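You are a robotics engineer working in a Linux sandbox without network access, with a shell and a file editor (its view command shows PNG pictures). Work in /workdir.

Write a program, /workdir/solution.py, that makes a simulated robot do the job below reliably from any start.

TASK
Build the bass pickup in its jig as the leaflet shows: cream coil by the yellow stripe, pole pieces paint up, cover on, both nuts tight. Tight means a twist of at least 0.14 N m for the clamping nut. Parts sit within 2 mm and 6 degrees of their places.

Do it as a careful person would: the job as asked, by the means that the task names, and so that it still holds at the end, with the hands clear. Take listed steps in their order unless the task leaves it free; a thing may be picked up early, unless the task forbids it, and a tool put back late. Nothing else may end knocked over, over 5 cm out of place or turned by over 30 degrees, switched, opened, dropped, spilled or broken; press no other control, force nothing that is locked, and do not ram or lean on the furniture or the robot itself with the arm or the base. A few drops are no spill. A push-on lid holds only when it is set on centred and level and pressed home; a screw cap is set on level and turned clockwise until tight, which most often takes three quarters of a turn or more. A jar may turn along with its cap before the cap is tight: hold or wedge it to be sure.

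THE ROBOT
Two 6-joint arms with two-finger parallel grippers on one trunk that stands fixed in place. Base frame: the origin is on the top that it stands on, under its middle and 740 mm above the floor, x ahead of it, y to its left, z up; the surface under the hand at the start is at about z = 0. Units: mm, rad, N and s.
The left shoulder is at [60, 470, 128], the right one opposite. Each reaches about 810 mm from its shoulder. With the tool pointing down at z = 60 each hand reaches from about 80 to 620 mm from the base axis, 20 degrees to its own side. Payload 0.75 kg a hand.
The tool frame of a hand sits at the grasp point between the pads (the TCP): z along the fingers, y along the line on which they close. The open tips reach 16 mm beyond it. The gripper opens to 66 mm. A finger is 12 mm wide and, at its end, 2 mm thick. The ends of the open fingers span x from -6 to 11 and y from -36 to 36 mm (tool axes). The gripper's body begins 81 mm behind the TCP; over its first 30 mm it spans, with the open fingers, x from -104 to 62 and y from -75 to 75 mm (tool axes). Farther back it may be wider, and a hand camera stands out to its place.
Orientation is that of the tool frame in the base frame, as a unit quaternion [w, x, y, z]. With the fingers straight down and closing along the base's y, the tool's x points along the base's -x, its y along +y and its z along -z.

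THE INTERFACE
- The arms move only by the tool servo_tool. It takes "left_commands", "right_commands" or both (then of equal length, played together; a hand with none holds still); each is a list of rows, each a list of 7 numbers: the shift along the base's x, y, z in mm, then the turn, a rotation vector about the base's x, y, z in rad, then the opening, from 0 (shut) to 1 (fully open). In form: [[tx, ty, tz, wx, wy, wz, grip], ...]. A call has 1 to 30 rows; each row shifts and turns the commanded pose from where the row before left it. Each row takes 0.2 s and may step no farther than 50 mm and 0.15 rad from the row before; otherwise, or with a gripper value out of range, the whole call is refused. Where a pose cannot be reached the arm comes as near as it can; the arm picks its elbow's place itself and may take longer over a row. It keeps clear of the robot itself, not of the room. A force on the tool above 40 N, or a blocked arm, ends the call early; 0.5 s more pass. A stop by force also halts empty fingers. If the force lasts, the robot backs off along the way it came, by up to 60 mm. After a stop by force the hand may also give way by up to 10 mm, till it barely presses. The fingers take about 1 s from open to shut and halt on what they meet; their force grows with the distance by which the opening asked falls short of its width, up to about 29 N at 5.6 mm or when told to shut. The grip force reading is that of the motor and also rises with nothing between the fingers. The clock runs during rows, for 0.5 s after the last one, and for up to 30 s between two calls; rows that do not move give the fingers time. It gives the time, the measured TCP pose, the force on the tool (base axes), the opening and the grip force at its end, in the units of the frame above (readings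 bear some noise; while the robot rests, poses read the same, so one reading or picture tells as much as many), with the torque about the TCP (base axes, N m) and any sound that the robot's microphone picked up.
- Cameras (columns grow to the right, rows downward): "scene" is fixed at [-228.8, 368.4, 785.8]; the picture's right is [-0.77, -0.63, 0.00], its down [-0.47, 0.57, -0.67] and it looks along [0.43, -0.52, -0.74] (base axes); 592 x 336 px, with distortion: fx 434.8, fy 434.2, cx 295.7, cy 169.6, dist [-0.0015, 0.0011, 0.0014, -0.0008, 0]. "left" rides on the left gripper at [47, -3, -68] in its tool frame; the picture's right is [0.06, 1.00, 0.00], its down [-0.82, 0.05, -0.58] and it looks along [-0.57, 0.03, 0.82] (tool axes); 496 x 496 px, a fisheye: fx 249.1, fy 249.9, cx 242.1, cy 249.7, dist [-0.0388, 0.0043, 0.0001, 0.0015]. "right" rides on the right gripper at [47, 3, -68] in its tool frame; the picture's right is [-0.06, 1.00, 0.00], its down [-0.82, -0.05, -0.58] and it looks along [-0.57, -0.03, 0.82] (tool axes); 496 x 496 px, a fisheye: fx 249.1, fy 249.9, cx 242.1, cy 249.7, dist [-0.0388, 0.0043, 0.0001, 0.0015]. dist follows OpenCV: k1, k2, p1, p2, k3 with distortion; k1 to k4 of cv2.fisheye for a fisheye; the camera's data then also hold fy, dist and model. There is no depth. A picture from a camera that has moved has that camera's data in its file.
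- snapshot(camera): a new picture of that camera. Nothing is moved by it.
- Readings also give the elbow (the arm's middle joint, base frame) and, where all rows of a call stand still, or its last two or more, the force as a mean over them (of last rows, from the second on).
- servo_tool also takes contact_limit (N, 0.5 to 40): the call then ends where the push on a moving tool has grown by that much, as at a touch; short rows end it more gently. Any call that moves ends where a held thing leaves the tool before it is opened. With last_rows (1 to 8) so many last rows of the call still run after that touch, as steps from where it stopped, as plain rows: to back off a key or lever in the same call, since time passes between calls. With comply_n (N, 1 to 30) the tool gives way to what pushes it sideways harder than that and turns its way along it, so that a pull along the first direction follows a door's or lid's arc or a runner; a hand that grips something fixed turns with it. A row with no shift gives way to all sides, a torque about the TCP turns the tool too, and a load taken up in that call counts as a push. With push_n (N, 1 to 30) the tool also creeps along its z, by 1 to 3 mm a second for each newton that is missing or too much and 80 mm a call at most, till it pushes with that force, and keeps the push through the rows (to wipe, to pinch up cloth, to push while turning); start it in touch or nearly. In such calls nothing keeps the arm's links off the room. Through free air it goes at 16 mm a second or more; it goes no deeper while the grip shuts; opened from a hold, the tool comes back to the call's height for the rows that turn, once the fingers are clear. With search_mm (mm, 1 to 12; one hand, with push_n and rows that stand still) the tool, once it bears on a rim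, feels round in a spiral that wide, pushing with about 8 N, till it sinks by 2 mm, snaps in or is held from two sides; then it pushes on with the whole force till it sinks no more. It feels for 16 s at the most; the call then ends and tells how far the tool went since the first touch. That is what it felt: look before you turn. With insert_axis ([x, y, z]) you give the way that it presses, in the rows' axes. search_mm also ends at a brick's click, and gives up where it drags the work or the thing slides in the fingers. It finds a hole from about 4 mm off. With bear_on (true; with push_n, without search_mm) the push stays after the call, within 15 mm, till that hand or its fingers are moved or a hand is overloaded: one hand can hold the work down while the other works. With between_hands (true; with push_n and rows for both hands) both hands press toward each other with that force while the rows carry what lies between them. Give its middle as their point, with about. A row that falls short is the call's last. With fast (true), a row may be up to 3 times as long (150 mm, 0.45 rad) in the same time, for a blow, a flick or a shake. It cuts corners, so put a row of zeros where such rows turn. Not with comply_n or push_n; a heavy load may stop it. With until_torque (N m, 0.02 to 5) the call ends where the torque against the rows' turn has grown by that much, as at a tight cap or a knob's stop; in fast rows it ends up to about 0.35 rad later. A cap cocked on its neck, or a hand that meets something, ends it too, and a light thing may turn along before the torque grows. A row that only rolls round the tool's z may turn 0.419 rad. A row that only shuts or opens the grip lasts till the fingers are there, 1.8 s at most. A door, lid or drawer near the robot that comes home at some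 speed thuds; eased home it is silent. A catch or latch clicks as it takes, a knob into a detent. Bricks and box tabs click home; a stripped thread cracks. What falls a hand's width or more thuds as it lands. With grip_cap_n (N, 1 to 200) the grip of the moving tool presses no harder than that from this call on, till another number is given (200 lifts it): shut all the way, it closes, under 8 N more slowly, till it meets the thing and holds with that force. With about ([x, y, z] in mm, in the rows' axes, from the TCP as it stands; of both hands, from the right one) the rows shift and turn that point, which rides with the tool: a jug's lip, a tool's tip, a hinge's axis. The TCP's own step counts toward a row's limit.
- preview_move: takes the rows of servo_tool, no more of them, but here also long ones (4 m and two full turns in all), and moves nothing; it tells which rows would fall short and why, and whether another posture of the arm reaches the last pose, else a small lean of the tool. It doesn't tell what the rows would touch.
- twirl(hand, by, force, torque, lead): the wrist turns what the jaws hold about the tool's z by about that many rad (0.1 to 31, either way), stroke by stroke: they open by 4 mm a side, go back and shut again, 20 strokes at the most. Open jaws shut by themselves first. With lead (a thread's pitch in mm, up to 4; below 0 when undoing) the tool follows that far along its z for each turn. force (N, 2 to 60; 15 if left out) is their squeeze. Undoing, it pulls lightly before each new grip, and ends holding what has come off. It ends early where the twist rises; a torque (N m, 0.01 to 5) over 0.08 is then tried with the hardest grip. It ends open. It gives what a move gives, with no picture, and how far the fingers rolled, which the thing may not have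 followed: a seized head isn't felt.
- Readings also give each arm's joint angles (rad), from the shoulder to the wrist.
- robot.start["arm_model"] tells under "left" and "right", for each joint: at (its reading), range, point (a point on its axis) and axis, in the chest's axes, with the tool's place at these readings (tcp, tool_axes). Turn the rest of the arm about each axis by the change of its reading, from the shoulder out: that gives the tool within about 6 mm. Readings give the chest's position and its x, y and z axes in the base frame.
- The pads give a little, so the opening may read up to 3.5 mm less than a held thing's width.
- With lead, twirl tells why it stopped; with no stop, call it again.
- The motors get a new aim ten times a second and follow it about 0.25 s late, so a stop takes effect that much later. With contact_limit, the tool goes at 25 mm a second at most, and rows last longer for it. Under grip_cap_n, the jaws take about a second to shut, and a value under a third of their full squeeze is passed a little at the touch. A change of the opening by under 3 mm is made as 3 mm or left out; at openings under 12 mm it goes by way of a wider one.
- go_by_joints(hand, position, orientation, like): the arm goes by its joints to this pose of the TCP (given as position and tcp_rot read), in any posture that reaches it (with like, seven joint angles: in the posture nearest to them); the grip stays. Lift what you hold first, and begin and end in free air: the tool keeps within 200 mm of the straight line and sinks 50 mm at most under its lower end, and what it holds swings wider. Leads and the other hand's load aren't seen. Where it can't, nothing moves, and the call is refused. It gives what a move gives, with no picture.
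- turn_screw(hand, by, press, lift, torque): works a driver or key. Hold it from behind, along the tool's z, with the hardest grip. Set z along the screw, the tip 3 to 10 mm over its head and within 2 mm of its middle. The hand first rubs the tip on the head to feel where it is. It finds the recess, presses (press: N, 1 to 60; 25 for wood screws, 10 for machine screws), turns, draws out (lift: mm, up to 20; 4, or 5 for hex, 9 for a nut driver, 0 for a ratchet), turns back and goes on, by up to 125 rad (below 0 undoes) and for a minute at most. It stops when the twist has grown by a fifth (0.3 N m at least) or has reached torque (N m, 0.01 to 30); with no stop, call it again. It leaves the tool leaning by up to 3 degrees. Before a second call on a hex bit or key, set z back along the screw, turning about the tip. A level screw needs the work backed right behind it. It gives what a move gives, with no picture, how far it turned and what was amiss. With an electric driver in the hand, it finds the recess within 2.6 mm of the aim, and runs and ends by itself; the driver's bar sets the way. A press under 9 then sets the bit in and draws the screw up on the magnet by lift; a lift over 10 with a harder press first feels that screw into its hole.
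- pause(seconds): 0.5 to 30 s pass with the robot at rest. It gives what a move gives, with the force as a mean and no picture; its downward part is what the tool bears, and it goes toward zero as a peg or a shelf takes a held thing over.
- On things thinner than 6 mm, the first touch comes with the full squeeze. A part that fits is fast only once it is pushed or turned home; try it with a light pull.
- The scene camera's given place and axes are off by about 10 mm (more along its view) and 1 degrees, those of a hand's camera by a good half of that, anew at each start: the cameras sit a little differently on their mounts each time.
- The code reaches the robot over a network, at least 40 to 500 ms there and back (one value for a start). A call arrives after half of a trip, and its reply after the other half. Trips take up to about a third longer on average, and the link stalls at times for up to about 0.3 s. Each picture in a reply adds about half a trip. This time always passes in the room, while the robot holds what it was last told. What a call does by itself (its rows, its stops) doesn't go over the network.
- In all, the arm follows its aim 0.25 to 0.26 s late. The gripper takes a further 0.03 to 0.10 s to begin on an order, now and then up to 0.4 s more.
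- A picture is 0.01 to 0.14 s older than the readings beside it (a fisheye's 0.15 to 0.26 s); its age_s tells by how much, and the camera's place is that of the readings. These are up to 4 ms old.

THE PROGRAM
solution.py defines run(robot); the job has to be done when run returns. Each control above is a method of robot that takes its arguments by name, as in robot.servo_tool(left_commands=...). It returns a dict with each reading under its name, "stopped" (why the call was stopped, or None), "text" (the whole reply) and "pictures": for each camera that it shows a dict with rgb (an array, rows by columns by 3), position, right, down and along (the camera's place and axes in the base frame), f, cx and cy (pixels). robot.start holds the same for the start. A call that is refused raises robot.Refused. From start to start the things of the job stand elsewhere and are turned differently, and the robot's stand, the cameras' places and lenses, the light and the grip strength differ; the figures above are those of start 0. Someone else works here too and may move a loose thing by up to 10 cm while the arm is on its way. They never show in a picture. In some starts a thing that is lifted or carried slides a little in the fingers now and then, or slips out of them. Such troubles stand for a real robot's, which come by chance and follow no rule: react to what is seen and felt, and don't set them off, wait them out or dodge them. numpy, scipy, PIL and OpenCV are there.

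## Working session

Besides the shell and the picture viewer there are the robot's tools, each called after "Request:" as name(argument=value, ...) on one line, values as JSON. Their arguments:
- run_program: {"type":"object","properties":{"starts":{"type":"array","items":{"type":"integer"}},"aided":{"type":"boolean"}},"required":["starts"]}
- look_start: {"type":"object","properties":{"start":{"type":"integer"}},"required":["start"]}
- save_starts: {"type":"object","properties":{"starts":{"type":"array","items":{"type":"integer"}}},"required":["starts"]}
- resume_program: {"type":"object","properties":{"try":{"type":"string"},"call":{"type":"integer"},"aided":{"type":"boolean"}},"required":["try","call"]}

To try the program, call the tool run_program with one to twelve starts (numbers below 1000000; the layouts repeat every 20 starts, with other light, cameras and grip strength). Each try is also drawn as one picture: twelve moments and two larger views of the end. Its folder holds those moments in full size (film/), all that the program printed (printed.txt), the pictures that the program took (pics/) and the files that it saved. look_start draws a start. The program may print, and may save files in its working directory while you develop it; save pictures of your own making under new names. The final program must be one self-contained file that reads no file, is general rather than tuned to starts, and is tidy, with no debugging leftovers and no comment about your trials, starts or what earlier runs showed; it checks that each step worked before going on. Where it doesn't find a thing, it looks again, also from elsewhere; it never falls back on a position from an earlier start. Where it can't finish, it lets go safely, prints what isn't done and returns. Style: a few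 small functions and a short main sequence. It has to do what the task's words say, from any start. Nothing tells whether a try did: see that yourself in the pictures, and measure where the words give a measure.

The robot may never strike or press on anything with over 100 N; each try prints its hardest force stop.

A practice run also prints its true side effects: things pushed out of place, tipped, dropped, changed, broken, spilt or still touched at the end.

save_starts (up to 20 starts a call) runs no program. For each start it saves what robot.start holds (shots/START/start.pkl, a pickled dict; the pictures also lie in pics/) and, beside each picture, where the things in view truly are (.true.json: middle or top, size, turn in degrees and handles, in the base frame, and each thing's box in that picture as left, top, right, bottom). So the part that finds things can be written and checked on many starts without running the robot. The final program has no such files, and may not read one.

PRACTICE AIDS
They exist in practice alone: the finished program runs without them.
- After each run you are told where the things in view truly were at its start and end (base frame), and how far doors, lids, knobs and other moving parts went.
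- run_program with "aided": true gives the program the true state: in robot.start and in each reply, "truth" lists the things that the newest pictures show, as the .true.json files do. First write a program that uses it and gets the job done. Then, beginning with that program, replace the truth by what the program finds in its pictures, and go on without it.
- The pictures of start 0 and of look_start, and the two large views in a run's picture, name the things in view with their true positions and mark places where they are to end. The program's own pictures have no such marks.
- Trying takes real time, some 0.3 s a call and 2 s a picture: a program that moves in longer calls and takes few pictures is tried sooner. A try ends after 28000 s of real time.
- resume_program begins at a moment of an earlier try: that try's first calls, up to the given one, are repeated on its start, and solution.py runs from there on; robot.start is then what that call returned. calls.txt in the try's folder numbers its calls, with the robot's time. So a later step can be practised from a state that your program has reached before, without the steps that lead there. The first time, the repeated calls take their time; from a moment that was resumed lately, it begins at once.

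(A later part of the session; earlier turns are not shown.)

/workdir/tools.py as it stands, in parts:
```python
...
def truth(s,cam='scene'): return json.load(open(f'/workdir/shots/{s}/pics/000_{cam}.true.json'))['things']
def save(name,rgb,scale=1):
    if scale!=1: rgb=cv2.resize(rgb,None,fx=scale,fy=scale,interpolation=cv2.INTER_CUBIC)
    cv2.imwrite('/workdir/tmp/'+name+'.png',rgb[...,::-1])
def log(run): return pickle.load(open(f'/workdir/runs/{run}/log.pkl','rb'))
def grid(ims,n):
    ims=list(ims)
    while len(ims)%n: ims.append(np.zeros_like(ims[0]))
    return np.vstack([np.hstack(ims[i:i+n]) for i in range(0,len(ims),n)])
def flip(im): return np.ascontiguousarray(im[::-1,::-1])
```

```bash
cd /workdir; ls; wc -l *.py; cat tools.py dev.py
```

```text
__pycache__
ba_jig.py
dev.py
edge_groups.py
fing0.py
glob_ba.py
idplot.py
intr.py
kin0.py
kin1.py
kin2.py
kin3.py
parts0.py
pics
runs
shots
solution.py
start0
tmp
tools.py
vis0.py
   47 ba_jig.py
   38 dev.py
   26 edge_groups.py
   10 fing0.py
  100 glob_ba.py
   19 idplot.py
   24 intr.py
   42 kin0.py
   35 kin1.py
   24 kin2.py
   41 kin3.py
   14 parts0.py
   20 solution.py
   12 tools.py
  110 vis0.py
  562 total
import pickle, json, numpy as np, cv2
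def load(s): return pickle.load(open(f'/workdir/shots/{s}/start.pkl','rb'))
def truth(s,cam='scene'): return json.load(open(f'/workdir/shots/{s}/pics/000_{cam}.true.json'))['things']
def save(name,rgb,scale=1):
    if scale!=1: rgb=cv2.resize(rgb,None,fx=scale,fy=scale,interpolation=cv2.INTER_CUBIC)
    cv2.imwrite('/workdir/tmp/'+name+'.png',rgb[...,::-1])
def log(run): return pickle.load(open(f'/workdir/runs/{run}/log.pkl','rb'))
def grid(ims,n):
    ims=list(ims)
    while len(ims)%n: ims.append(np.zeros_like(ims[0]))
    return np.vstack([np.hstack(ims[i:i+n]) for i in range(0,len(ims),n)])
def flip(im): return np.ascontiguousarray(im[::-1,::-1])
import numpy as np, time, os, pickle
from scipy.spatial.transform import Rotation as Rot
np.set_printoptions(precision=2,suppress=True,linewidth=200)
def rot(q): return Rot.from_quat([q[1],q[2],q[3],q[0]]).as_matrix()
DOWN=np.diag([-1.,1,-1])
Rx=lambda a:Rot.from_euler('x',a,degrees=True).as_matrix()
Ry=lambda a:Rot.from_euler('y',a,degrees=True).as_matrix()
Rz=lambda a:Rot.from_euler('z',a,degrees=True).as_matrix()
rv=lambda R:Rot.from_matrix(R).as_rotvec()
class Dev:
    def __init__(s,robot):
        s.robot=robot; s.r=robot.start; s.g={'left':1,'right':1}; s.log=[]
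    def pose(s,h): return np.array(s.r[h+'_position']),rot(s.r[h+'_tcp_rot'])
    def rows(s,h,rows,**k):
        s.r=s.robot.servo_tool(**{h+'_commands':[[*map(float,r),s.g[h]] for r in rows]},**k); return s.r
    def step(s,h,d,w=(0,0,0),wait=0,v=30,**k):
        d=np.array(d,float);w=np.array(w,float)
        n=int(max(1,np.ceil(np.linalg.norm(d)/v),np.ceil(np.linalg.norm(w)/0.12)))
        return s.rows(h,[[*(d/n),*(w/n)]]*n+[[0]*6]*wait,**k)
    def go(s,h,p,R,**k):
        p0,R0=s.pose(h); return s.step(h,np.array(p)-p0,rv(R@R0.T),**k)
    def snap(s,h,tag=''):
        r=s.robot.snapshot(camera=h); s.log.append(dict(h=h,tag=tag,pic=r['pictures'][h],truth=r.get('truth'),r={k:v for k,v in s.r.items() if k!='pictures'})); return r['pictures'][h]
    def dump(s): pickle.dump(s.log,open('log.pkl','wb'))
class Dev2(Dev):
    def __init__(s,robot):
        super().__init__(robot); s.cmd={h:s.pose(h) for h in s.g}
    def rows(s,h,rows,**k):
        r=super().rows(h,rows,**k); p,R=s.cmd[h]
        for x in rows: p=p+np.array(x[:3]); R=Rot.from_rotvec(x[3:6]).as_matrix()@R
        s.cmd[h]=(p,R)
        odd=[k for k in r if 'reach' in k or 'short' in k]
        if odd or r['stopped']: print('!!',h,r['stopped'],[(k,r[k]) for k in odd]); s.cmd[h]=s.pose(h)
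        return r
    def go(s,h,p,R,**k):
        p0,R0=s.cmd[h]; return s.step(h,np.array(p)-p0,rv(R@R0.T),**k)
    def snap(s,h,tag=''):
        pic=super().snap(h,tag); s.log[-1]['cmd']=s.cmd[h]; return pic
```

```bash
cd /workdir; cat vis0.py kin0.py kin1.py
```

```text
import numpy as np, cv2
from scipy.spatial.transform import Rotation as Rot
from scipy.optimize import least_squares
np.set_printoptions(precision=2,suppress=True,linewidth=200)
def pose(R=np.eye(3),p=(0,0,0)):
    T=np.eye(4);T[:3,:3]=R;T[:3,3]=p;return T
def inv(T): return pose(T[:3,:3].T,-T[:3,:3].T@T[:3,3])
def ap(T,P): return np.asarray(P,float)@T[:3,:3].T+T[:3,3]
def exp(x): return pose(Rot.from_rotvec(x[3:6]).as_matrix(),x[:3])
def logT(T): return np.r_[T[:3,3],Rot.from_matrix(T[:3,:3]).as_rotvec()]
def rot(q): return Rot.from_quat([q[1],q[2],q[3],q[0]]).as_matrix()
def yaw(a,p=(0,0,0)): return pose(Rot.from_euler('z',a,degrees=True).as_matrix(),p)
def deg(x): return np.r_[x[:3],np.degrees(x[3:])]
class View:
    def __init__(s,pic):
        s.rgb=pic['rgb']; s.f=np.array([pic['f'],pic['fy']]); s.c=np.array([pic['cx'],pic['cy']]); s.k=pic['dist']
        R=np.stack([pic['right'],pic['down'],pic['along']],1); s.T=pose(Rot.from_matrix(R).as_matrix(),pic['position'])
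        s.im=cv2.GaussianBlur(s.rgb.astype(np.float32),(0,0),0.7); s.free=np.zeros(s.rgb.shape[:2],np.uint8)
        cv2.circle(s.free,(242,250),262,1,-1)
    def proj(s,P):
        r=np.hypot(P[...,0],P[...,1])+1e-9; t=np.arctan2(r,P[...,2]); u=t*t; k=s.k
        return P[...,:2]*(t*(1+u*(k[0]+u*(k[1]+u*(k[2]+u*k[3]))))/r)[...,None]*s.f+s.c
    def rays(s,uv):
        m=(np.asarray(uv,float)-s.c)/s.f; d=np.linalg.norm(m,axis=-1)+1e-9; t=d.copy(); k=s.k
        for _ in range(8): u=t*t; t=d/(1+u*(k[0]+u*(k[1]+u*(k[2]+u*k[3]))))
        return np.concatenate([m*(np.sin(t)/d)[...,None],np.cos(t)[...,None]],-1)
    def at(s,uv,im=None):
        uv=uv.astype(np.float32); return cv2.remap(s.im if im is None else im,uv[...,0],uv[...,1],cv2.INTER_LINEAR,borderMode=cv2.BORDER_REPLICATE)
    def ground(s,uv,z,T=None):
        T=s.T if T is None else T; d=s.rays(uv)@T[:3,:3].T; return T[:3,3]+d*((z-T[2,3])/d[...,2])[...,None]
    def ortho(s,c,half,z,T=None,res=0.25):
        T=s.T if T is None else T
        x=c[0]-np.arange(-half[0],half[0],res); y=c[1]-np.arange(-half[1],half[1],res)
        X,Y=np.meshgrid(x,y,indexing='ij'); uv=s.proj(ap(inv(T),np.stack([X,Y,X*0+z],-1))).astype(np.float32)
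        return cv2.remap(s.rgb,uv[...,0],uv[...,1],cv2.INTER_CUBIC)
def tcp(e): return pose(rot(e['r'][e['h']+'_tcp_rot']),e['r'][e['h']+'_position'])
class Shape:
    def __init__(s): s.P=[];s.D=[];s.G=[];s.rods=[];s.boxes=[];s.cyls=[];s.n=0
    def add(s,P,D): s.P.append(P);s.D.append(D);s.G.append(np.full(len(P),s.n));s.n+=1
    def line(s,a,b,n):
        a,b=np.array(a,float),np.array(b,float); t=(np.arange(n)[:,None]+1)/(n+1)
        s.add(a+t*(b-a),np.tile((b-a)/np.linalg.norm(b-a),(n,1)))
    def rect(s,x0,x1,y0,y1,z,nx,ny):
        for y in (y0,y1): s.line((x0,y,z),(x1,y,z),nx)
        for x in (x0,x1): s.line((x,y0,z),(x,y1,z),ny)
    def ring(s,x,y,z,r,n=12):
        a=np.arange(n)*2*np.pi/n; c,n_=np.cos(a),np.sin(a)
        s.add(np.stack([x+r*c,y+r*n_,z+0*a],1),np.stack([-n_,c,0*a],1))
    def box(s,*b): s.boxes.append(np.array(b,float).reshape(3,2).T)
    def rod(s,x,y,r,z0,z1,n=4): s.rods.append((x,y,r,z0,z1,n))
    def cyl(s,x,y,r,z0,z1): s.cyls.append((x,y,r,z0,z1))
    def edges(s,eye):
        P=list(s.P);D=list(s.D);G=list(s.G)
        for j,(x,y,r,z0,z1,n) in enumerate(s.rods):
            d=eye[:2]-(x,y); a=np.arctan2(d[1],d[0]); b=np.arccos(min(r/np.linalg.norm(d),1))
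            for c in (a-b,a+b):
                z=z0+(z1-z0)*(np.arange(n)+1)/(n+1)
                P.append(np.stack([z*0+x+r*np.cos(c),z*0+y+r*np.sin(c),z],1));D.append(np.tile([0,0,1.],(n,1)));G.append(np.full(n,s.n+j))
        return np.vstack(P),np.vstack(D),np.concatenate(G)
    def hides(s,eye,P,grow=-0.15):
        d=P-eye; d[np.abs(d)<1e-9]=1e-9; hid=np.zeros(len(P),bool)
        for lo,hi in s.boxes:
            a=(lo-grow-eye)/d;b=(hi+grow-eye)/d
            t0=np.minimum(a,b).max(1);t1=np.maximum(a,b).min(1); hid|=(t0<t1)&(t0<1)&(t1>0)
        for x,y,r,z0,z1 in s.cyls:
            o=eye[:2]-(x,y); A=(d[:,:2]**2).sum(1);B=d[:,:2]@o;q=B*B-A*(o@o-(r+grow)**2); sq=np.sqrt(np.maximum(q,0))
            a=(z0-grow-eye[2])/d[:,2];b=(z1+grow-eye[2])/d[:,2]
            t0=np.maximum((-B-sq)/A,np.minimum(a,b));t1=np.minimum((-B+sq)/A,np.maximum(a,b)); hid|=(q>0)&(t0<t1)&(t0<1)&(t1>0)
        return hid
def dark_mask(v):
    g=v.im.max(-1); m=(g<62).astype(np.uint8)
    m=cv2.morphologyEx(m,cv2.MORPH_OPEN,np.ones((5,5),np.uint8))
    n,lab=cv2.connectedComponents(m); m=np.isin(lab,[l for l in {lab[0,0],lab[0,-1],lab[-1,0],lab[-1,-1]} if l]).astype(np.uint8)
    v.free=1-cv2.dilate(m,np.ones((7,7),np.uint8))
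def match(v,shape,T,r,others=()):
    eye=inv(T)[:3,3]; P,D,G=shape.edges(eye); ok=~shape.hides(eye,P)
    for sh,To in others: M=inv(To)@T; ok&=~sh.hides(inv(To)[:3,3],ap(M,P),0.5)
    uv=v.proj(ap(T,P)); t=v.proj(ap(T,P+0.1*D))-uv; t/=np.linalg.norm(t,axis=1,keepdims=True)+1e-12
    ij=np.clip(uv.round().astype(int),0,495); ok&=(v.free[ij[:,1],ij[:,0]]>0)&(uv.min(1)>3)&(uv.max(1)<492)
    idx=np.nonzero(ok)[0]
    if len(idx)<6: return None
    uv,t=uv[idx],t[idx]; n=np.stack([-t[:,1],t[:,0]],1); o=np.arange(-r-1,r+1.01,0.5)
    pts=uv[:,None]+o[None,:,None]*n[:,None]
    prof=sum(v.at(pts+k*t[:,None]) for k in (-.8,0,.8))/3
    g=np.linalg.norm(prof[:,2:]-prof[:,:-2],axis=-1); o=o[1:-1]
    peak=(g[:,1:-1]>=g[:,2:])&(g[:,1:-1]>g[:,:-2]); sc=np.where(peak,np.minimum(g[:,1:-1],25)*np.exp(-0.5*(o[1:-1]/(0.7*r))**2),0)
    j=sc.argmax(1)+1; k=np.arange(len(j)); a,b,c=g[k,j-1],g[k,j],g[k,j+1]
    off=o[j]+0.5*np.clip(0.5*(a-c)/np.minimum(a-2*b+c,-1e-6),-1,1)
    w=np.clip((b-2)/8,0,1)*(sc.max(1)>0)
    return dict(idx=idx,P=P[idx],n=n,uv=uv+off[:,None]*n,w=w,off=off,G=G[idx],uv0=uv)
def fit(v,shape,T,radii=(12,8,5,3,2,2),sig=(20,20,20,.2,.2,.2),others=()):
    T0=T; W=1/np.array(sig,float)
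    for r in radii:
        m=match(v,shape,T,r,others)
        if m is None: return T,0,None
        for it in range(4):
            f=lambda T:((v.proj(ap(T,m['P']))-m['uv'])*m['n']).sum(1)
            e=f(T); J=np.stack([(f(T@exp(d))-e)/1e-4 for d in np.eye(6)*1e-4],1)
            w=m['w']/(1+(e/(0.25*r))**2)**(2 if it>1 else 1)
            H=J.T@(J*w[:,None])+np.diag(W*W); T=T@exp(-np.linalg.solve(H,J.T@(w*e)+W*W*logT(inv(T0)@T)))
    m['e']=f(T); m['H']=H
    return T,float(np.mean((m['w']>0.2)&(np.abs(m['e'])<0.8))),m
def draw(v,items,scale=3):
    im=cv2.resize(v.rgb,None,fx=scale,fy=scale,interpolation=cv2.INTER_CUBIC)
    for shape,T in items:
        m=match(v,shape,T,2)
        if m is None: continue
        for p,o,w in zip(m['uv0'],m['off'],m['w']):
            cv2.circle(im,tuple(np.round(((p+.5)*scale-.5)*16).astype(int)),18,(255,0,255) if abs(o)<.8 and w>.2 else (255,0,0) if w>.2 else (0,0,255),-1,cv2.LINE_AA,4)
    return im
from tools import *; from vis0 import *
import ba_jig, os
def jig():
    s=Shape()
    s.rect(-48.5,48.5,-93,93,12,20,36); s.box(-48.5,48.5,-93,93,0,12)
    s.rect(-18.5,18.5,-77,77,24,10,36); s.box(-18.5,18.5,-77,77,0,24)
    s.rect(-46.5,-36.3,-40,40,12.2,4,24)
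    for a in (-1,1):
        for b in (-1,1): s.ring(a*39.5,b*84,13.5,3.4)
    return s
def fk(model,q):
    T=np.eye(4); ax=[];pt=[]
    for j in (0,1,3,4,5,6):
        a=np.array(model['axis'][j]);a/=np.linalg.norm(a);p=np.array(model['point'][j])+[0,0,128]
        ax.append(T[:3,:3]@a);pt.append(ap(T,p))
        R=Rot.from_rotvec(a*(q[j]-model['at'][j])).as_matrix(); T=T@pose(R,p-R@p)
    R=Rot.from_matrix(np.array(model['tool_axes']).T).as_matrix()
    return T@pose(R,np.array(model['tcp'])+[0,0,128]),np.array(ax),np.array(pt)
def data(run):
    f=f'tmp/{run}.pkl'
    if not os.path.exists(f):
        out=[]; sh=jig()
        for e in log(run):
            if e['tag']!='jig': continue
            v=View(e['pic']); dark_mask(v); T=ba_jig.init(v)
            if T is None: continue
            T,sc,m=ba_jig.find(v,sh,T,20)
            if sc>.75 and len(m['w'])>120: out.append(dict(h=e['h'],r=e['r'],cmd=e['cmd'],Tc=v.T,T=T,sc=sc,H=m['H']))
        pickle.dump(out,open(f,'wb'))
    return pickle.load(open(f,'rb')),pickle.load(open(f'runs/{run}/start.pkl','rb'))
if __name__=='__main__':
  print({(t['name'],tuple(t['size'])) for i in range(20) for t in truth(i)})
  for run in ('005_start0','005_start20','005_start17'):
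    D,st=data(run)
    for h in ('left','right'):
        E=[d for d in D if d['h']==h]; model=st['arm_model'][h]
        e=np.array([deg(logT(inv(tcp(d))@fk(model,d['r'][h+'_joint angles'])[0])) for d in E]); 
        M=np.array([deg(logT(inv(tcp(d))@d['Tc'])) for d in E])
        M2=np.array([deg(logT(inv(fk(model,d['r'][h+'_joint angles'])[0])@d['Tc'])) for d in E])
        print(run,h,len(E),'fk-read',e.mean(0),e.std(0),'mount',M.mean(0),M.std(0),M2.std(0))
        if run=='005_start0':
            for d in E: print('   ',deg(logT(d['Tc']@d['T'])),np.array(d['r'][h+'_joint angles']))
from kin0 import *
def ik(model,T,q):
    q=np.array(q,float)
    for _ in range(6):
        F,ax,pt=fk(model,q); J=np.vstack([np.cross(ax,F[:3,3]-pt).T,ax.T])
        e=np.r_[T[:3,3]-F[:3,3],Rot.from_matrix(T[:3,:3]@F[:3,:3].T).as_rotvec()]
        q[[0,1,3,4,5,6]]+=np.linalg.solve(J,e)
    return q
def grav(F,ax,pt):
    # rough link masses
    cs=[((pt[1]+pt[2])/2,1.0,2),((pt[2]+pt[4])/2,.9,3),(pt[4],.3,4),(pt[5],.3,5),(ap(F,[-10,0,-90]),.6,6)]
    return np.array([sum(m*9.81e-3*np.cross(c-pt[j],[0,0,-1])@ax[j] for c,m,k in cs if j<k) for j in range(6)])
if __name__=='__main__':
  for run in ('005_start0','005_start20','005_start17'):
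    D,st=data(run); print(run)
    M={h:exp(np.mean([logT(inv(tcp(d))@d['Tc']) for d in D if d['h']==h],0)) for h in ('left','right')}
    for d in D:
        model=st['arm_model'][d['h']]; q=d['r'][d['h']+'_joint angles']; d['q']=ik(model,d['Tc']@inv(M[d['h']]),q)
        F,ax,pt=fk(model,d['q']); d['g']=grav(F,ax,pt); d['s']=(ik(model,pose(d['cmd'][1],d['cmd'][0]),q)-d['q'])[[0,1,3,4,5,6]]
    if run=='005_start0': print(np.array([np.r_[d['g'],np.degrees(d['s'])] for d in D])[::3])
    for mode in ((0,0),(1,0),(1,1)):
        def res(x,raw=False):
            out=[]
            for d in D:
                k=3+24*(d['h']=='right'); q=d['q'].copy()
                q[[0,1,3,4,5,6]]+=np.radians(x[k:k+6]+mode[0]*x[k+12:k+18]*d['g']+mode[1]*x[k+18:k+24]*np.tanh(d['s']/.003))
                C=fk(st['arm_model'][d['h']],q)[0]@exp(np.r_[x[k+6:k+9],np.radians(x[k+9:k+12])])@M[d['h']]
                Ct=pose(p=x[:3])@inv(d['T']); tip=ap(inv(M[d['h']]),[0,0,0])
                out.append(np.r_[ap(C,tip)-ap(Ct,tip),np.degrees(Rot.from_matrix(C[:3,:3]@Ct[:3,:3].T).as_rotvec())])
            if raw: return np.array(out)
            return np.r_[(np.array(out)/[.5,.5,.5,.15,.15,.15]).ravel(),x[3:]/np.tile([2]*6+[6]*3+[.7]*3+[1]*6+[.5]*6,2)]
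        s=least_squares(res,np.r_[260,-50,0,np.zeros(48)],loss='soft_l1'); x=s.x
        print(' mode',mode,'rms',res(x,True).std(0),'jig',x[:3])
        if mode[0]: 
          for k in (3,27): print('    off',x[k:k+6],'mount',x[k+6:k+12],'grav',x[k+12:k+18],'back',x[k+18:k+24])
```

```bash
cd /workdir; cat glob_ba.py ba_jig.py; cat solution.py
```

```text
from kin1 import *
import sys
S0=dict(bx=49,by=93.6,hb=15,kx=18.8,ky=77.5,hk=27.5,s0=-47,s1=-36.8,sl=40,sz=16.7,sx=39.9,sy=84.8,sr=3.4,sh=17,
 px=28.5,py=73,pt=2,phy=63,phr=3.1,pix=16.5,piy=40,pir=1.5,pih=8,
 cx=9,cy=46,ch=12,c1=9.5,c2=28.5,cr=5,c3=40,c3r=2.2,dr=5,d3r=2.2,
 vx=28.5,vy=50,vh=20,vhx=16.5,v1=9.5,v2=28.5,vr=5.3,ex=11,ey=73,eh=2,ehy=63,er=2.8,
 rx=36,ry=67,rh=12,rr=5.3, lr=4.75,lh=20, nr=11,nh=18,ns=6,nt=30,
 Ax=7.8,Ay=.2,Az=16,Bx=-2,By=.2,Bz=16,Cx=-27.8,Cy=7.25,Dx=7.8,Dy=1.6,Ex=18.9,Ey=24.4)
def shapes(p):
    p=type('P',(),p); o={}; pm=(-1,1)
    s=o['jig']=Shape()
    s.rect(-p.bx,p.bx,-p.by,p.by,p.hb,20,36); s.box(-p.bx,p.bx,-p.by,p.by,0,p.hb)
    s.rect(-p.kx,p.kx,-p.ky,p.ky,p.hk,10,36); s.box(-p.kx,p.kx,-p.ky,p.ky,0,p.hk)
    s.rect(p.s0,p.s1,-p.sl,p.sl,p.sz,4,24)
    for a in pm:
        for b in pm: s.ring(a*p.sx,b*p.sy,p.sh,p.sr)
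    s=o['plate']=Shape(); s.rect(-p.px,p.px,-p.py,p.py,p.pt,16,36); s.box(-p.px,p.px,-p.py,p.py,0,p.pt)
    for a in pm:
        s.ring(0,a*p.phy,p.pt,p.phr,16)
        for b in pm: s.ring(a*p.pix,b*p.piy,p.pih,p.pir,8); s.rod(a*p.pix,b*p.piy,p.pir,p.pt,p.pih,2)
    for n,r,r3 in (('cream',p.cr,p.c3r),('black',p.dr,p.d3r)):
        s=o[n]=Shape(); s.rect(-p.cx,p.cx,-p.cy,p.cy,p.ch,6,30); s.box(-p.cx,p.cx,-p.cy,p.cy,0,p.ch)
        for a in pm: s.ring(0,a*p.c1,p.ch,r,16); s.ring(0,a*p.c2,p.ch,r,16); s.ring(0,a*p.c3,p.ch,r3,8)
    s=o['cover']=Shape(); s.rect(-p.vx,p.vx,-p.vy,p.vy,p.vh,16,30); s.box(-p.vx,p.vx,-p.vy,p.vy,0,p.vh)
    for a in pm:
        for b in pm: s.ring(b*p.vhx,a*p.v1,p.vh,p.vr,16); s.ring(b*p.vhx,a*p.v2,p.vh,p.vr,16); s.line((b*p.ex,a*p.vy,p.eh),(b*p.ex,a*p.ey,p.eh),8); s.line((b*p.vx,a*p.vy,0),(b*p.vx,a*p.vy,p.vh),5)
        s.line((-p.ex,a*p.ey,p.eh),(p.ex,a*p.ey,p.eh),8); s.ring(0,a*p.ehy,p.eh,p.er,12)
    s=o['rack']=Shape(); s.rect(-p.rx,p.rx,-p.ry,p.ry,p.rh,16,30); s.box(-p.rx,p.rx,-p.ry,p.ry,0,p.rh)
    for a in pm:
        for y in (-45,-15,15,45): s.ring(16*a,y,p.rh,p.rr,12)
    s=o['pole']=Shape(); s.ring(0,0,p.lh,p.lr,20); s.rod(0,0,p.lr,0,p.lh,8); s.cyl(0,0,p.lr,0,p.lh)
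    s=o['nut']=Shape(); s.ring(0,0,p.nt,p.nr,32); s.ring(0,0,p.nh,p.nr,32); s.ring(0,0,0,p.ns,20); s.rod(0,0,p.nr,p.nh,p.nt,6); s.rod(0,0,p.ns,0,p.nh,8); s.cyl(0,0,p.nr,p.nh,p.nt); s.cyl(0,0,p.ns,0,p.nh)
    for sg in pm:
        s=o['f%d'%sg]=Shape(); m=np.array([1,sg,1]); A=m*[p.Ax,p.Ay,p.Az];B=m*[p.Bx,p.By,p.Bz];C=m*[p.Cx,p.Cy,-52];D=m*[p.Dx,p.Dy,16];E=m*[p.Ex,p.Ey,-36.7]
        s.line(A,B,8); s.line(B,B+(C-B)*.9,24); s.line(D,D+(E-D)*.9,24)
    return o
keys=list(S0); names={'pickup baseplate':'plate','pickup coil':'cream','pickup cover':'cover','pole piece':'pole','clamping nut':'nut'}
X={};SIG={}
def var(k,x,s): X[k]=np.array(x,float); SIG[k]=(np.array(x,float),np.array(s,float)+0*X[k])
var('S',list(S0.values()),[2 if k not in('Az','px','py','cy','cx','vx','ey') else .3 for k in keys]); var('sag',[0,0,0,0],.3); var('intr',[0,0,0,0],1.5)
OBS=[]
def place(o):
    k,n,z,lying=o; x=X[k]; T=yaw(x[2],(x[0],x[1],z))
    return T@pose(Rot.from_euler('y',90,degrees=True).as_matrix())@pose(p=(0,0,-15)) if lying else T
def world_cam(ob):
    c=X[ob['cal']]; q=ob['q'].copy(); q[[0,1,3,4,5,6]]+=np.radians(c[:6]+np.r_[0,X['sag'],0]*ob['g']+X[ob['id']])
    m=exp(np.r_[c[6:9],np.radians(c[9:12])])@ob['M']; v=ob['v']; i=X['intr']; v.f=ob['K'][0]+i[0]; v.c=ob['K'][1]+i[1:3]; v.k=ob['K'][2]+[i[3]*.003,0,0,0]
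    return fk(ob['model'],q)[0]@m,m
def cam_obj(ob,o):
    C,m=world_cam(ob)
    return inv(m)@pose(p=(0,o[2]*ob['w']/2,0)) if o[0] is None else inv(C)@place(o)
CAL={'005_start0':([-1.1,-.36,.32,2.83,-.53,1.22,-1.37,-3.53,11.66,.34,-.83,-.13],[.27,-.29,.32,-.31,-.96,.3,4.07,2.16,-7.14,-.89,-1.07,.04]),
 '005_start20':([-1.02,-.53,.55,2.91,-.86,1.34,2.39,3.6,-6.4,-.04,-.11,-.14],[.39,-.37,.35,-.36,-.83,.7,9.19,-.14,-7.87,-.21,-.57,.08]),
 '005_start17':([-.34,.29,-.17,-.83,.77,-.33,-6.13,1.31,-2.11,-.49,-.34,.04],[.42,-.93,.94,2.16,-3.22,-1.12,4.26,-2.57,2.43,-.19,-.13,-.12])}
for run in CAL:
    st=pickle.load(open(f'runs/{run}/start.pkl','rb')); L=log(run); objs=[]
    var(run+'jig',[264.5,-51.5 if run!='005_start17' else -48.5,0],[5,5,.02]); objs.append((run+'jig','jig',0,0)); var(run+'rack',[238,-285,0],[.3,.3,.02]); objs.append((run+'rack','rack',0,0))
    for i,t in enumerate(truth(int(run[9:])%20)):
        if t['name'] not in names or t['centre'][:2]==[318,106]: continue
        n=names[t['name']]; n='black' if n=='cream' and t['centre'][0] in(317,173) else n
        var(run+str(i),[*t['centre'][:2],t['yaw']+90*(n!='nut')],.3); objs.append((run+str(i),n,11 if n=='nut' else t['foot_top_z'][0],n=='nut'))
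    for j,h in enumerate(('left','right')):
        var(run+h,CAL[run][j],[2]*6+[6]*3+[.7]*3); SIG[run+h][0][:]=0; E=[e for e in L if e['h']==h]; model=st['arm_model'][h]
        M=exp(np.mean([logT(inv(tcp(e))@View(e['pic']).T) for e in E],0))
        for i,e in enumerate(E):
            v=View(e['pic']); dark_mask(v); q=ik(model,v.T@inv(M),e['r'][h+'_joint angles']); var(f'{run}{h}v{i}',np.zeros(6),.03)
            if e['tag']=='finger': v.free[:]=1; oo=[(None,'f%d'%s,s,0) for s in(-1,1)] if e['r'][h+'_gripper_width']>5 else []
            else: oo=objs
            OBS.append(dict(v=v,K=(v.f.copy(),v.c.copy(),v.k.copy()),q=q,g=grav(*fk(model,q))-[0,10,4.7,0,0,0],M=M,model=model,cal=run+h,id=f'{run}{h}v{i}',objs=oo,w=e['r'][h+'_gripper_width'],tag=e['tag']))
off={};n=0
for k in X: off[k]=n; n+=len(X[k])
for it,r in enumerate((8,7,6,5,4,3,3,2,2,2,2)):
    p=dict(zip(keys,X['S'])); SH=shapes(p); SD=[shapes({**p,k:p[k]+1e-2}) for k in keys]
    sg=np.concatenate([SIG[k][1] for k in X]); H=np.diag(1/sg**2); g=np.concatenate([X[k]-SIG[k][0] for k in X])/sg**2; R={}
    for ob in OBS:
        v=ob['v']
        for o in ob['objs']:
            T=cam_obj(ob,o)
            if np.linalg.norm(T[:3,3])>(230 if o[1]=='jig' else 200) or T[2,3]<20: continue
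            sh=SH[o[1]]; T1=T
            if it<4: T1=fit(v,sh,T,(r,4,2),sig=(3,3,3,.02,.02,.02))[0]
            m=match(v,sh,T1,r if it>=4 else 2,[(SH[b[1]],cam_obj(ob,b)) for b in ob['objs'] if b is not o and b[1] in('pole','cover')])
            if m is None: continue
            f=lambda T,P:((v.proj(ap(T,P))-m['uv'])*m['n']).sum(1); e=f(T,m['P']); J=[];I=[]; eye=inv(T)[:3,3]
            for k in (ob['cal'],ob['id'],'sag','intr')+((o[0],) if o[0] else ()):
                for j in range(len(X[k])): X[k][j]+=1e-3; J.append((f(cam_obj(ob,o),m['P'])-e)/1e-3); X[k][j]-=1e-3; I.append(off[k]+j)
            cam_obj(ob,o)
            for j,s in enumerate(SD):
                P=s[o[1]].edges(eye)[0][m['idx']]
                if np.abs(P-m['P']).max()>1e-9: J.append((f(T,P)-e)/1e-2); I.append(j)
            J=np.array(J).T; w=m['w']/(1+(e/(.5 if it>3 else (6,3,2,1)[it]))**2); H[np.ix_(I,I)]+=J.T@(J*w[:,None]); g[I]+=J.T@(w*e); R.setdefault(o[1],[]).extend(e[m['w']>.8])
    d=-np.linalg.solve(H,g)
    for k in X: X[k]+=d[off[k]:off[k]+len(X[k])]
    print(it,{k:round(float(np.median(np.abs(e))),2) for k,e in R.items()},flush=True)
print({k:round(float(x),2) for k,x in zip(keys,X['S'])}); np.set_printoptions(precision=3); print('sag',X['sag'],'intr',X['intr']); np.set_printoptions(precision=2)
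for run in CAL:
    for k in ('left','right','jig','rack'): print(run+k,X[run+k])
    print([np.round(X[k]-SIG[k][0],1).tolist() for k in X if k.startswith(run) and k[len(run):].isdigit()])
print('view noise',np.std([X[o['id']] for o in OBS],0))
pickle.dump(X,open('tmp/glob.pkl','wb'))
from tools import *; from vis0 import *
p0=dict(bx=48,by=90,hb=12,kx=18,ky=74,hk=22,s0=-46,s1=-36,sx=40,sy=82,sr=3.5,sh=13,ty=64,tr=2,th=36)
def jig(p):
    p=type('P',(),p); s=Shape()
    s.rect(-p.bx,p.bx,-p.by,p.by,p.hb,20,36); s.box(-p.bx,p.bx,-p.by,p.by,0,p.hb)
    s.rect(-p.kx,p.kx,-p.ky,p.ky,p.hk,10,36); s.box(-p.kx,p.kx,-p.ky,p.ky,0,p.hk)
    s.rect(p.s0,p.s1,-40,40,p.hb,4,24)
    for a in (-1,1):
        for b in (-1,1): s.ring(a*p.sx,b*p.sy,p.sh,p.sr)
        s.ring(0,a*p.ty,p.th,p.tr,8); s.rod(0,a*p.ty,p.tr,p.hk,p.th); s.cyl(0,a*p.ty,p.tr,p.hk,p.th)
    return s
def init(v):
    hsv=cv2.cvtColor(v.rgb,cv2.COLOR_RGB2HSV); m=((hsv[...,0]>18)&(hsv[...,0]<35)&(hsv[...,1]>90)&(hsv[...,2]>170)).astype(np.uint8)
    n,lab,st,c=cv2.connectedComponentsWithStats(m); best=None
    for l in range(1,n):
        if st[l,4]<100: continue
        y,x=np.nonzero(lab==l); g=v.ground(np.stack([x,y],1),12); lo,hi=g.min(0),g.max(0)
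        e=abs(hi[1]-lo[1]-80)+abs(hi[0]-lo[0]-13)+0.1*np.linalg.norm((lo+hi)[:2]/2-(200,-40))
        if best is None or e<best[0]: best=e,(lo+hi)/2
    return best and inv(v.T)@pose(p=[best[1][0]+41,best[1][1],0])
def find(v,sh,T,n=10):
    rng=np.random.default_rng(0); R=[]
    for k in range(n):
        R.append(fit(v,sh,T@exp(rng.normal(size=6)*[4,4,5,.04,.04,.04]*(k>0))))
        if R[-1][1]>.8: break
    return max(R,key=lambda r:r[1]*(len(r[2]['w']) if r[2] else 0))
def bundle(V,Ts,make,p,fixed=(),rounds=3,r=3):
    keys=[k for k in p if k not in fixed]
    for _ in range(rounds):
        sh=make(p); shs=[make({**p,k:p[k]+1e-3}) for k in keys]; H=np.eye(len(keys))*1e-2; g=np.zeros(len(keys))
        for i,v in enumerate(V):
            Ts[i],sc,m=fit(v,sh,Ts[i],(r,r)); T=Ts[i]; eye=inv(T)[:3,3]
            f=lambda T,P:((v.proj(ap(T,P))-m['uv'])*m['n']).sum(1)
            P=sh.edges(eye)[0][m['idx']]; e=f(T,P)
            A=np.stack([(f(T@exp(d),P)-e)/1e-4 for d in np.eye(6)*1e-4],1); B=np.stack([(f(T,s.edges(eye)[0][m['idx']])-e)/1e-3 for s in shs],1)
            w=(m['w']/(1+(e/(.25*r))**2))[:,None]; B=B-A@np.linalg.solve(A.T@(A*w),A.T@(B*w)); H+=B.T@(B*w); g+=B.T@(w[:,0]*e)
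        d=-np.linalg.solve(H,g); p={**p,**{k:p[k]+x for k,x in zip(keys,d)}}
    print({k:round(float(x),2) for k,x in p.items()}); return p
if __name__=='__main__':
    L=[e for e in log('005_start0') if e['tag']=='jig']; V=[View(e['pic']) for e in L]
    for v in V: dark_mask(v)
    p=p0
    for it in range(3):
        sh=jig(p); R=[find(v,sh,init(v)) if init(v) is not None else (None,0,None) for v in V]; sc=np.array([r[1] for r in R]); print(sc)
        good=np.argsort(-sc)[:25]; Ts=[R[i][0] for i in good]
        for r in (6,4,3,2): p=bundle([V[i] for i in good],Ts,jig,p,r=r)
    save('a',grid([draw(V[good[i]],[(jig(p),Ts[i])],2) for i in (0,10,15,24)],2))
import sys; sys.path.insert(0,'/workdir')
from dev import *
from kin1 import fk, ik, grav
from vis0 import pose
J6=[0,1,3,4,5,6]
def run(robot):
    D=Dev2(robot); rng=np.random.default_rng(1); out=[]
    for h,p,R in (('right',[263,-50,80],Rz(90)@DOWN),('right',[150,-250,60],DOWN),('left',[263,-50,90],Rz(-90)@DOWN)):
        model=robot.start['arm_model'][h]
        if h=='left': D.go('right',[250,-300,200],DOWN)
        D.go(h,p,R,wait=5)
        q0=ik(model,pose(D.cmd[h][1],D.cmd[h][0]),D.r[h+'_joint angles']); qc=q0.copy()
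        for k in range(110):
            if k%3==0:
                qc=q0.copy(); qc[J6]+=np.radians(rng.uniform(-1,1,6)*[.8,1.3,1.8,2,2,2])
            T=fk(model,qc)[0]; D.go(h,T[:3,3],T[:3,:3],v=50,wait=0 if k%3<2 else 4)
            pp,RR=D.pose(h); q=ik(model,pose(RR,pp),D.r[h+'_joint angles']); F,ax,pt=fk(model,q)
            tau=np.cross(ax,F[:3,3]-pt)@D.r[h+'_ft_force']/1000+ax@D.r[h+'_ft_torque']
            out.append((h,p[0],D.r['time'],qc[J6],q[J6],tau,grav(F,ax,pt)))
    pickle.dump(out,open('id.pkl','wb'))
```

View /workdir/start0/pics/000_scene.png

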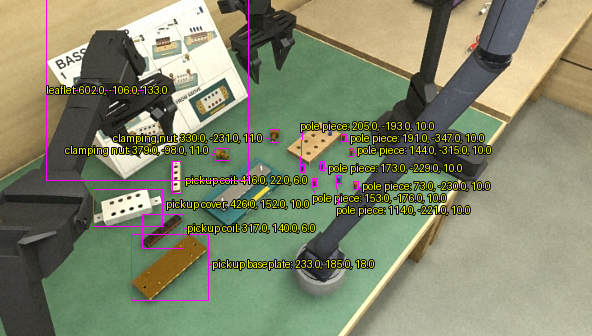

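```bash
cd /workdir; ls tmp runs pics; cat > t.py <<'E'
from tools import *
L=log('005_start0')
print([(i,e['h'],e['tag']) for i,e in enumerate(L)])
ims=[flip(L[i]['pic']['rgb']) for i in (8,14,33,36,50,70)]
save('a',grid(ims,3))
for t in truth(0): print(t)
E
python t.py
```

```text
pics:

runs:
003_start0
004_start0
005_start0
005_start17
005_start20
006_start0
006_start7

tmp:
005_start0.pkl
005_start17.pkl
005_start20.pkl
a.png
b.png
glob.pkl
[(0, 'left', 'finger'), (1, 'left', 'finger'), (2, 'left', 'finger'), (3, 'left', 'finger'), (4, 'left', 'finger'), (5, 'left', 'finger'), (6, 'left', 'finger'), (7, 'left', 'jig'), (8, 'left', 'jig'), (9, 'left', 'jig'), (10, 'left', 'jig'), (11, 'left', 'jig'), (12, 'left', 'jig'), (13, 'left', 'jig'), (14, 'left', 'jig'), (15, 'left', 'jig'), (16, 'left', 'jig'), (17, 'left', 'jig'), (18, 'left', 'jig'), (19, 'left', 'jig'), (20, 'left', 'jig'), (21, 'left', 'jig'), (22, 'left', 'jig'), (23, 'left', 'jig'), (24, 'left', 'jig'), (25, 'left', 'jig'), (26, 'left', 'jig'), (27, 'left', 'part'), (28, 'left', 'part'), (29, 'left', 'part'), (30, 'left', 'part'), (31, 'left', 'part'), (32, 'left', 'part'), (33, 'left', 'part'), (34, 'left', 'part'), (35, 'left', 'part'), (36, 'left', 'part'), (37, 'left', 'part'), (38, 'left', 'part'), (39, 'right', 'finger'), (40, 'right', 'finger'), (41, 'right', 'finger'), (42, 'right', 'finger'), (43, 'right', 'finger'), (44, 'right', 'finger'), (45, 'right', 'finger'), (46, 'right', 'jig'), (47, 'right', 'jig'), (48, 'right', 'jig'), (49, 'right', 'jig'), (50, 'right', 'jig'), (51, 'right', 'jig'), (52, 'right', 'jig'), (53, 'right', 'jig'), (54, 'right', 'jig'), (55, 'right', 'jig'), (56, 'right', 'jig'), (57, 'right', 'jig'), (58, 'right', 'jig'), (59, 'right', 'jig'), (60, 'right', 'jig'), (61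, 'right', 'jig'), (62, 'right', 'jig'), (63, 'right', 'jig'), (64, 'right', 'jig'), (65, 'right', 'jig'), (66, 'right', 'part'), (67, 'right', 'part'), (68, 'right', 'part'), (69, 'right', 'part'), (70, 'right', 'part'), (71, 'right', 'part'), (72, 'right', 'part'), (73, 'right', 'part'), (74, 'right', 'part'), (75, 'right', 'part'), (76, 'right', 'part'), (77, 'right', 'part')]
{'name': 'pickup baseplate', 'centre': [233.0, 185.0, 18.0], 'size': [146.0, 57.0, 8.0], 'yaw': -90.0, 'tilt': 0, 'foot_top_z': [14.0, 22.0], 'box': [131, 234, 208, 300]}
{'name': 'pickup coil', 'centre': [416.0, 22.0, 6.0], 'size': [92.0, 18.0, 12.0], 'yaw': 140.0, 'tilt': 0, 'foot_top_z': [0.0, 12.0], 'box': [172, 161, 181, 193]}
{'name': 'pole piece', 'centre': [73.0, -230.0, 10.0], 'size': [10.0, 10.0, 20.0], 'yaw': -43.0, 'tilt': 0, 'foot_top_z': [0.0, 20.0], 'box': [353, 181, 358, 189]}
{'name': 'pole piece', 'centre': [144.0, -315.0, 10.0], 'size': [10.0, 10.0, 20.0], 'yaw': 14.0, 'tilt': 0, 'foot_top_z': [0.0, 20.0], 'box': [349, 148, 353, 156]}
{'name': 'pole piece', 'centre': [153.0, -176.0, 10.0], 'size': [10.0, 10.0, 20.0], 'yaw': 116.0, 'tilt': 0, 'foot_top_z': [0.0, 20.0], 'box': [312, 178, 316, 186]}
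{'name': 'pole piece', 'centre': [191.0, -347.0, 10.0], 'size': [10.0, 10.0, 20.0], 'yaw': -127.0, 'tilt': 0, 'foot_top_z': [0.0, 20.0], 'box': [341, 134, 346, 141]}
{'name': 'pickup coil', 'centre': [317.0, 140.0, 6.0], 'size': [92.0, 18.0, 12.0], 'yaw': 90.0, 'tilt': 0, 'foot_top_z': [0.0, 12.0], 'box': [142, 214, 183, 248]}
{'name': 'pole piece', 'centre': [173.0, -229.0, 10.0], 'size': [10.0, 10.0, 20.0], 'yaw': 5.0, 'tilt': 0, 'foot_top_z': [0.0, 20.0], 'box': [320, 161, 324, 170]}
{'name': 'pole piece', 'centre': [222.0, -330.0, 14.0], 'size': [10.0, 10.0, 20.0], 'yaw': -90.0, 'tilt': 0, 'foot_top_z': [4.0, 24.0]}
{'name': 'pole piece', 'centre': [205.0, -193.0, 10.0], 'size': [10.0, 10.0, 20.0], 'yaw': 113.0, 'tilt': 0, 'foot_top_z': [0.0, 20.0], 'box': [300, 164, 304, 172]}
{'name': 'pole piece', 'centre': [114.0, -221.0, 10.0], 'size': [10.0, 10.0, 20.0], 'yaw': 143.0, 'tilt': 0, 'foot_top_z': [0.0, 20.0], 'box': [336, 175, 341, 183]}
{'name': 'pickup cover', 'centre': [426.0, 152.0, 10.0], 'size': [146.0, 57.0, 20.0], 'yaw': -117.0, 'tilt': 0, 'foot_top_z': [0.0, 20.0], 'box': [93, 189, 162, 226]}
{'name': 'clamping nut', 'centre': [379.0, -98.0, 11.0], 'size': [22.0, 22.0, 30.0], 'yaw': -174.0, 'tilt': 90, 'foot_top_z': [0.0, 22.0], 'box': [215, 148, 229, 160]}
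{'name': 'clamping nut', 'centre': [330.0, -231.0, 11.0], 'size': [22.0, 22.0, 30.0], 'yaw': 122.0, 'tilt': 90, 'foot_top_z': [0.0, 22.0], 'box': [269, 129, 279, 142]}
{'name': 'leaflet', 'centre': [602.0, -106.0, 133.0], 'size': [420.0, 193.0, 265.0], 'yaw': -90.0, 'tilt': 0, 'foot_top_z': [0.0, 265.0], 'box': [46, -1, 248, 180]}
```

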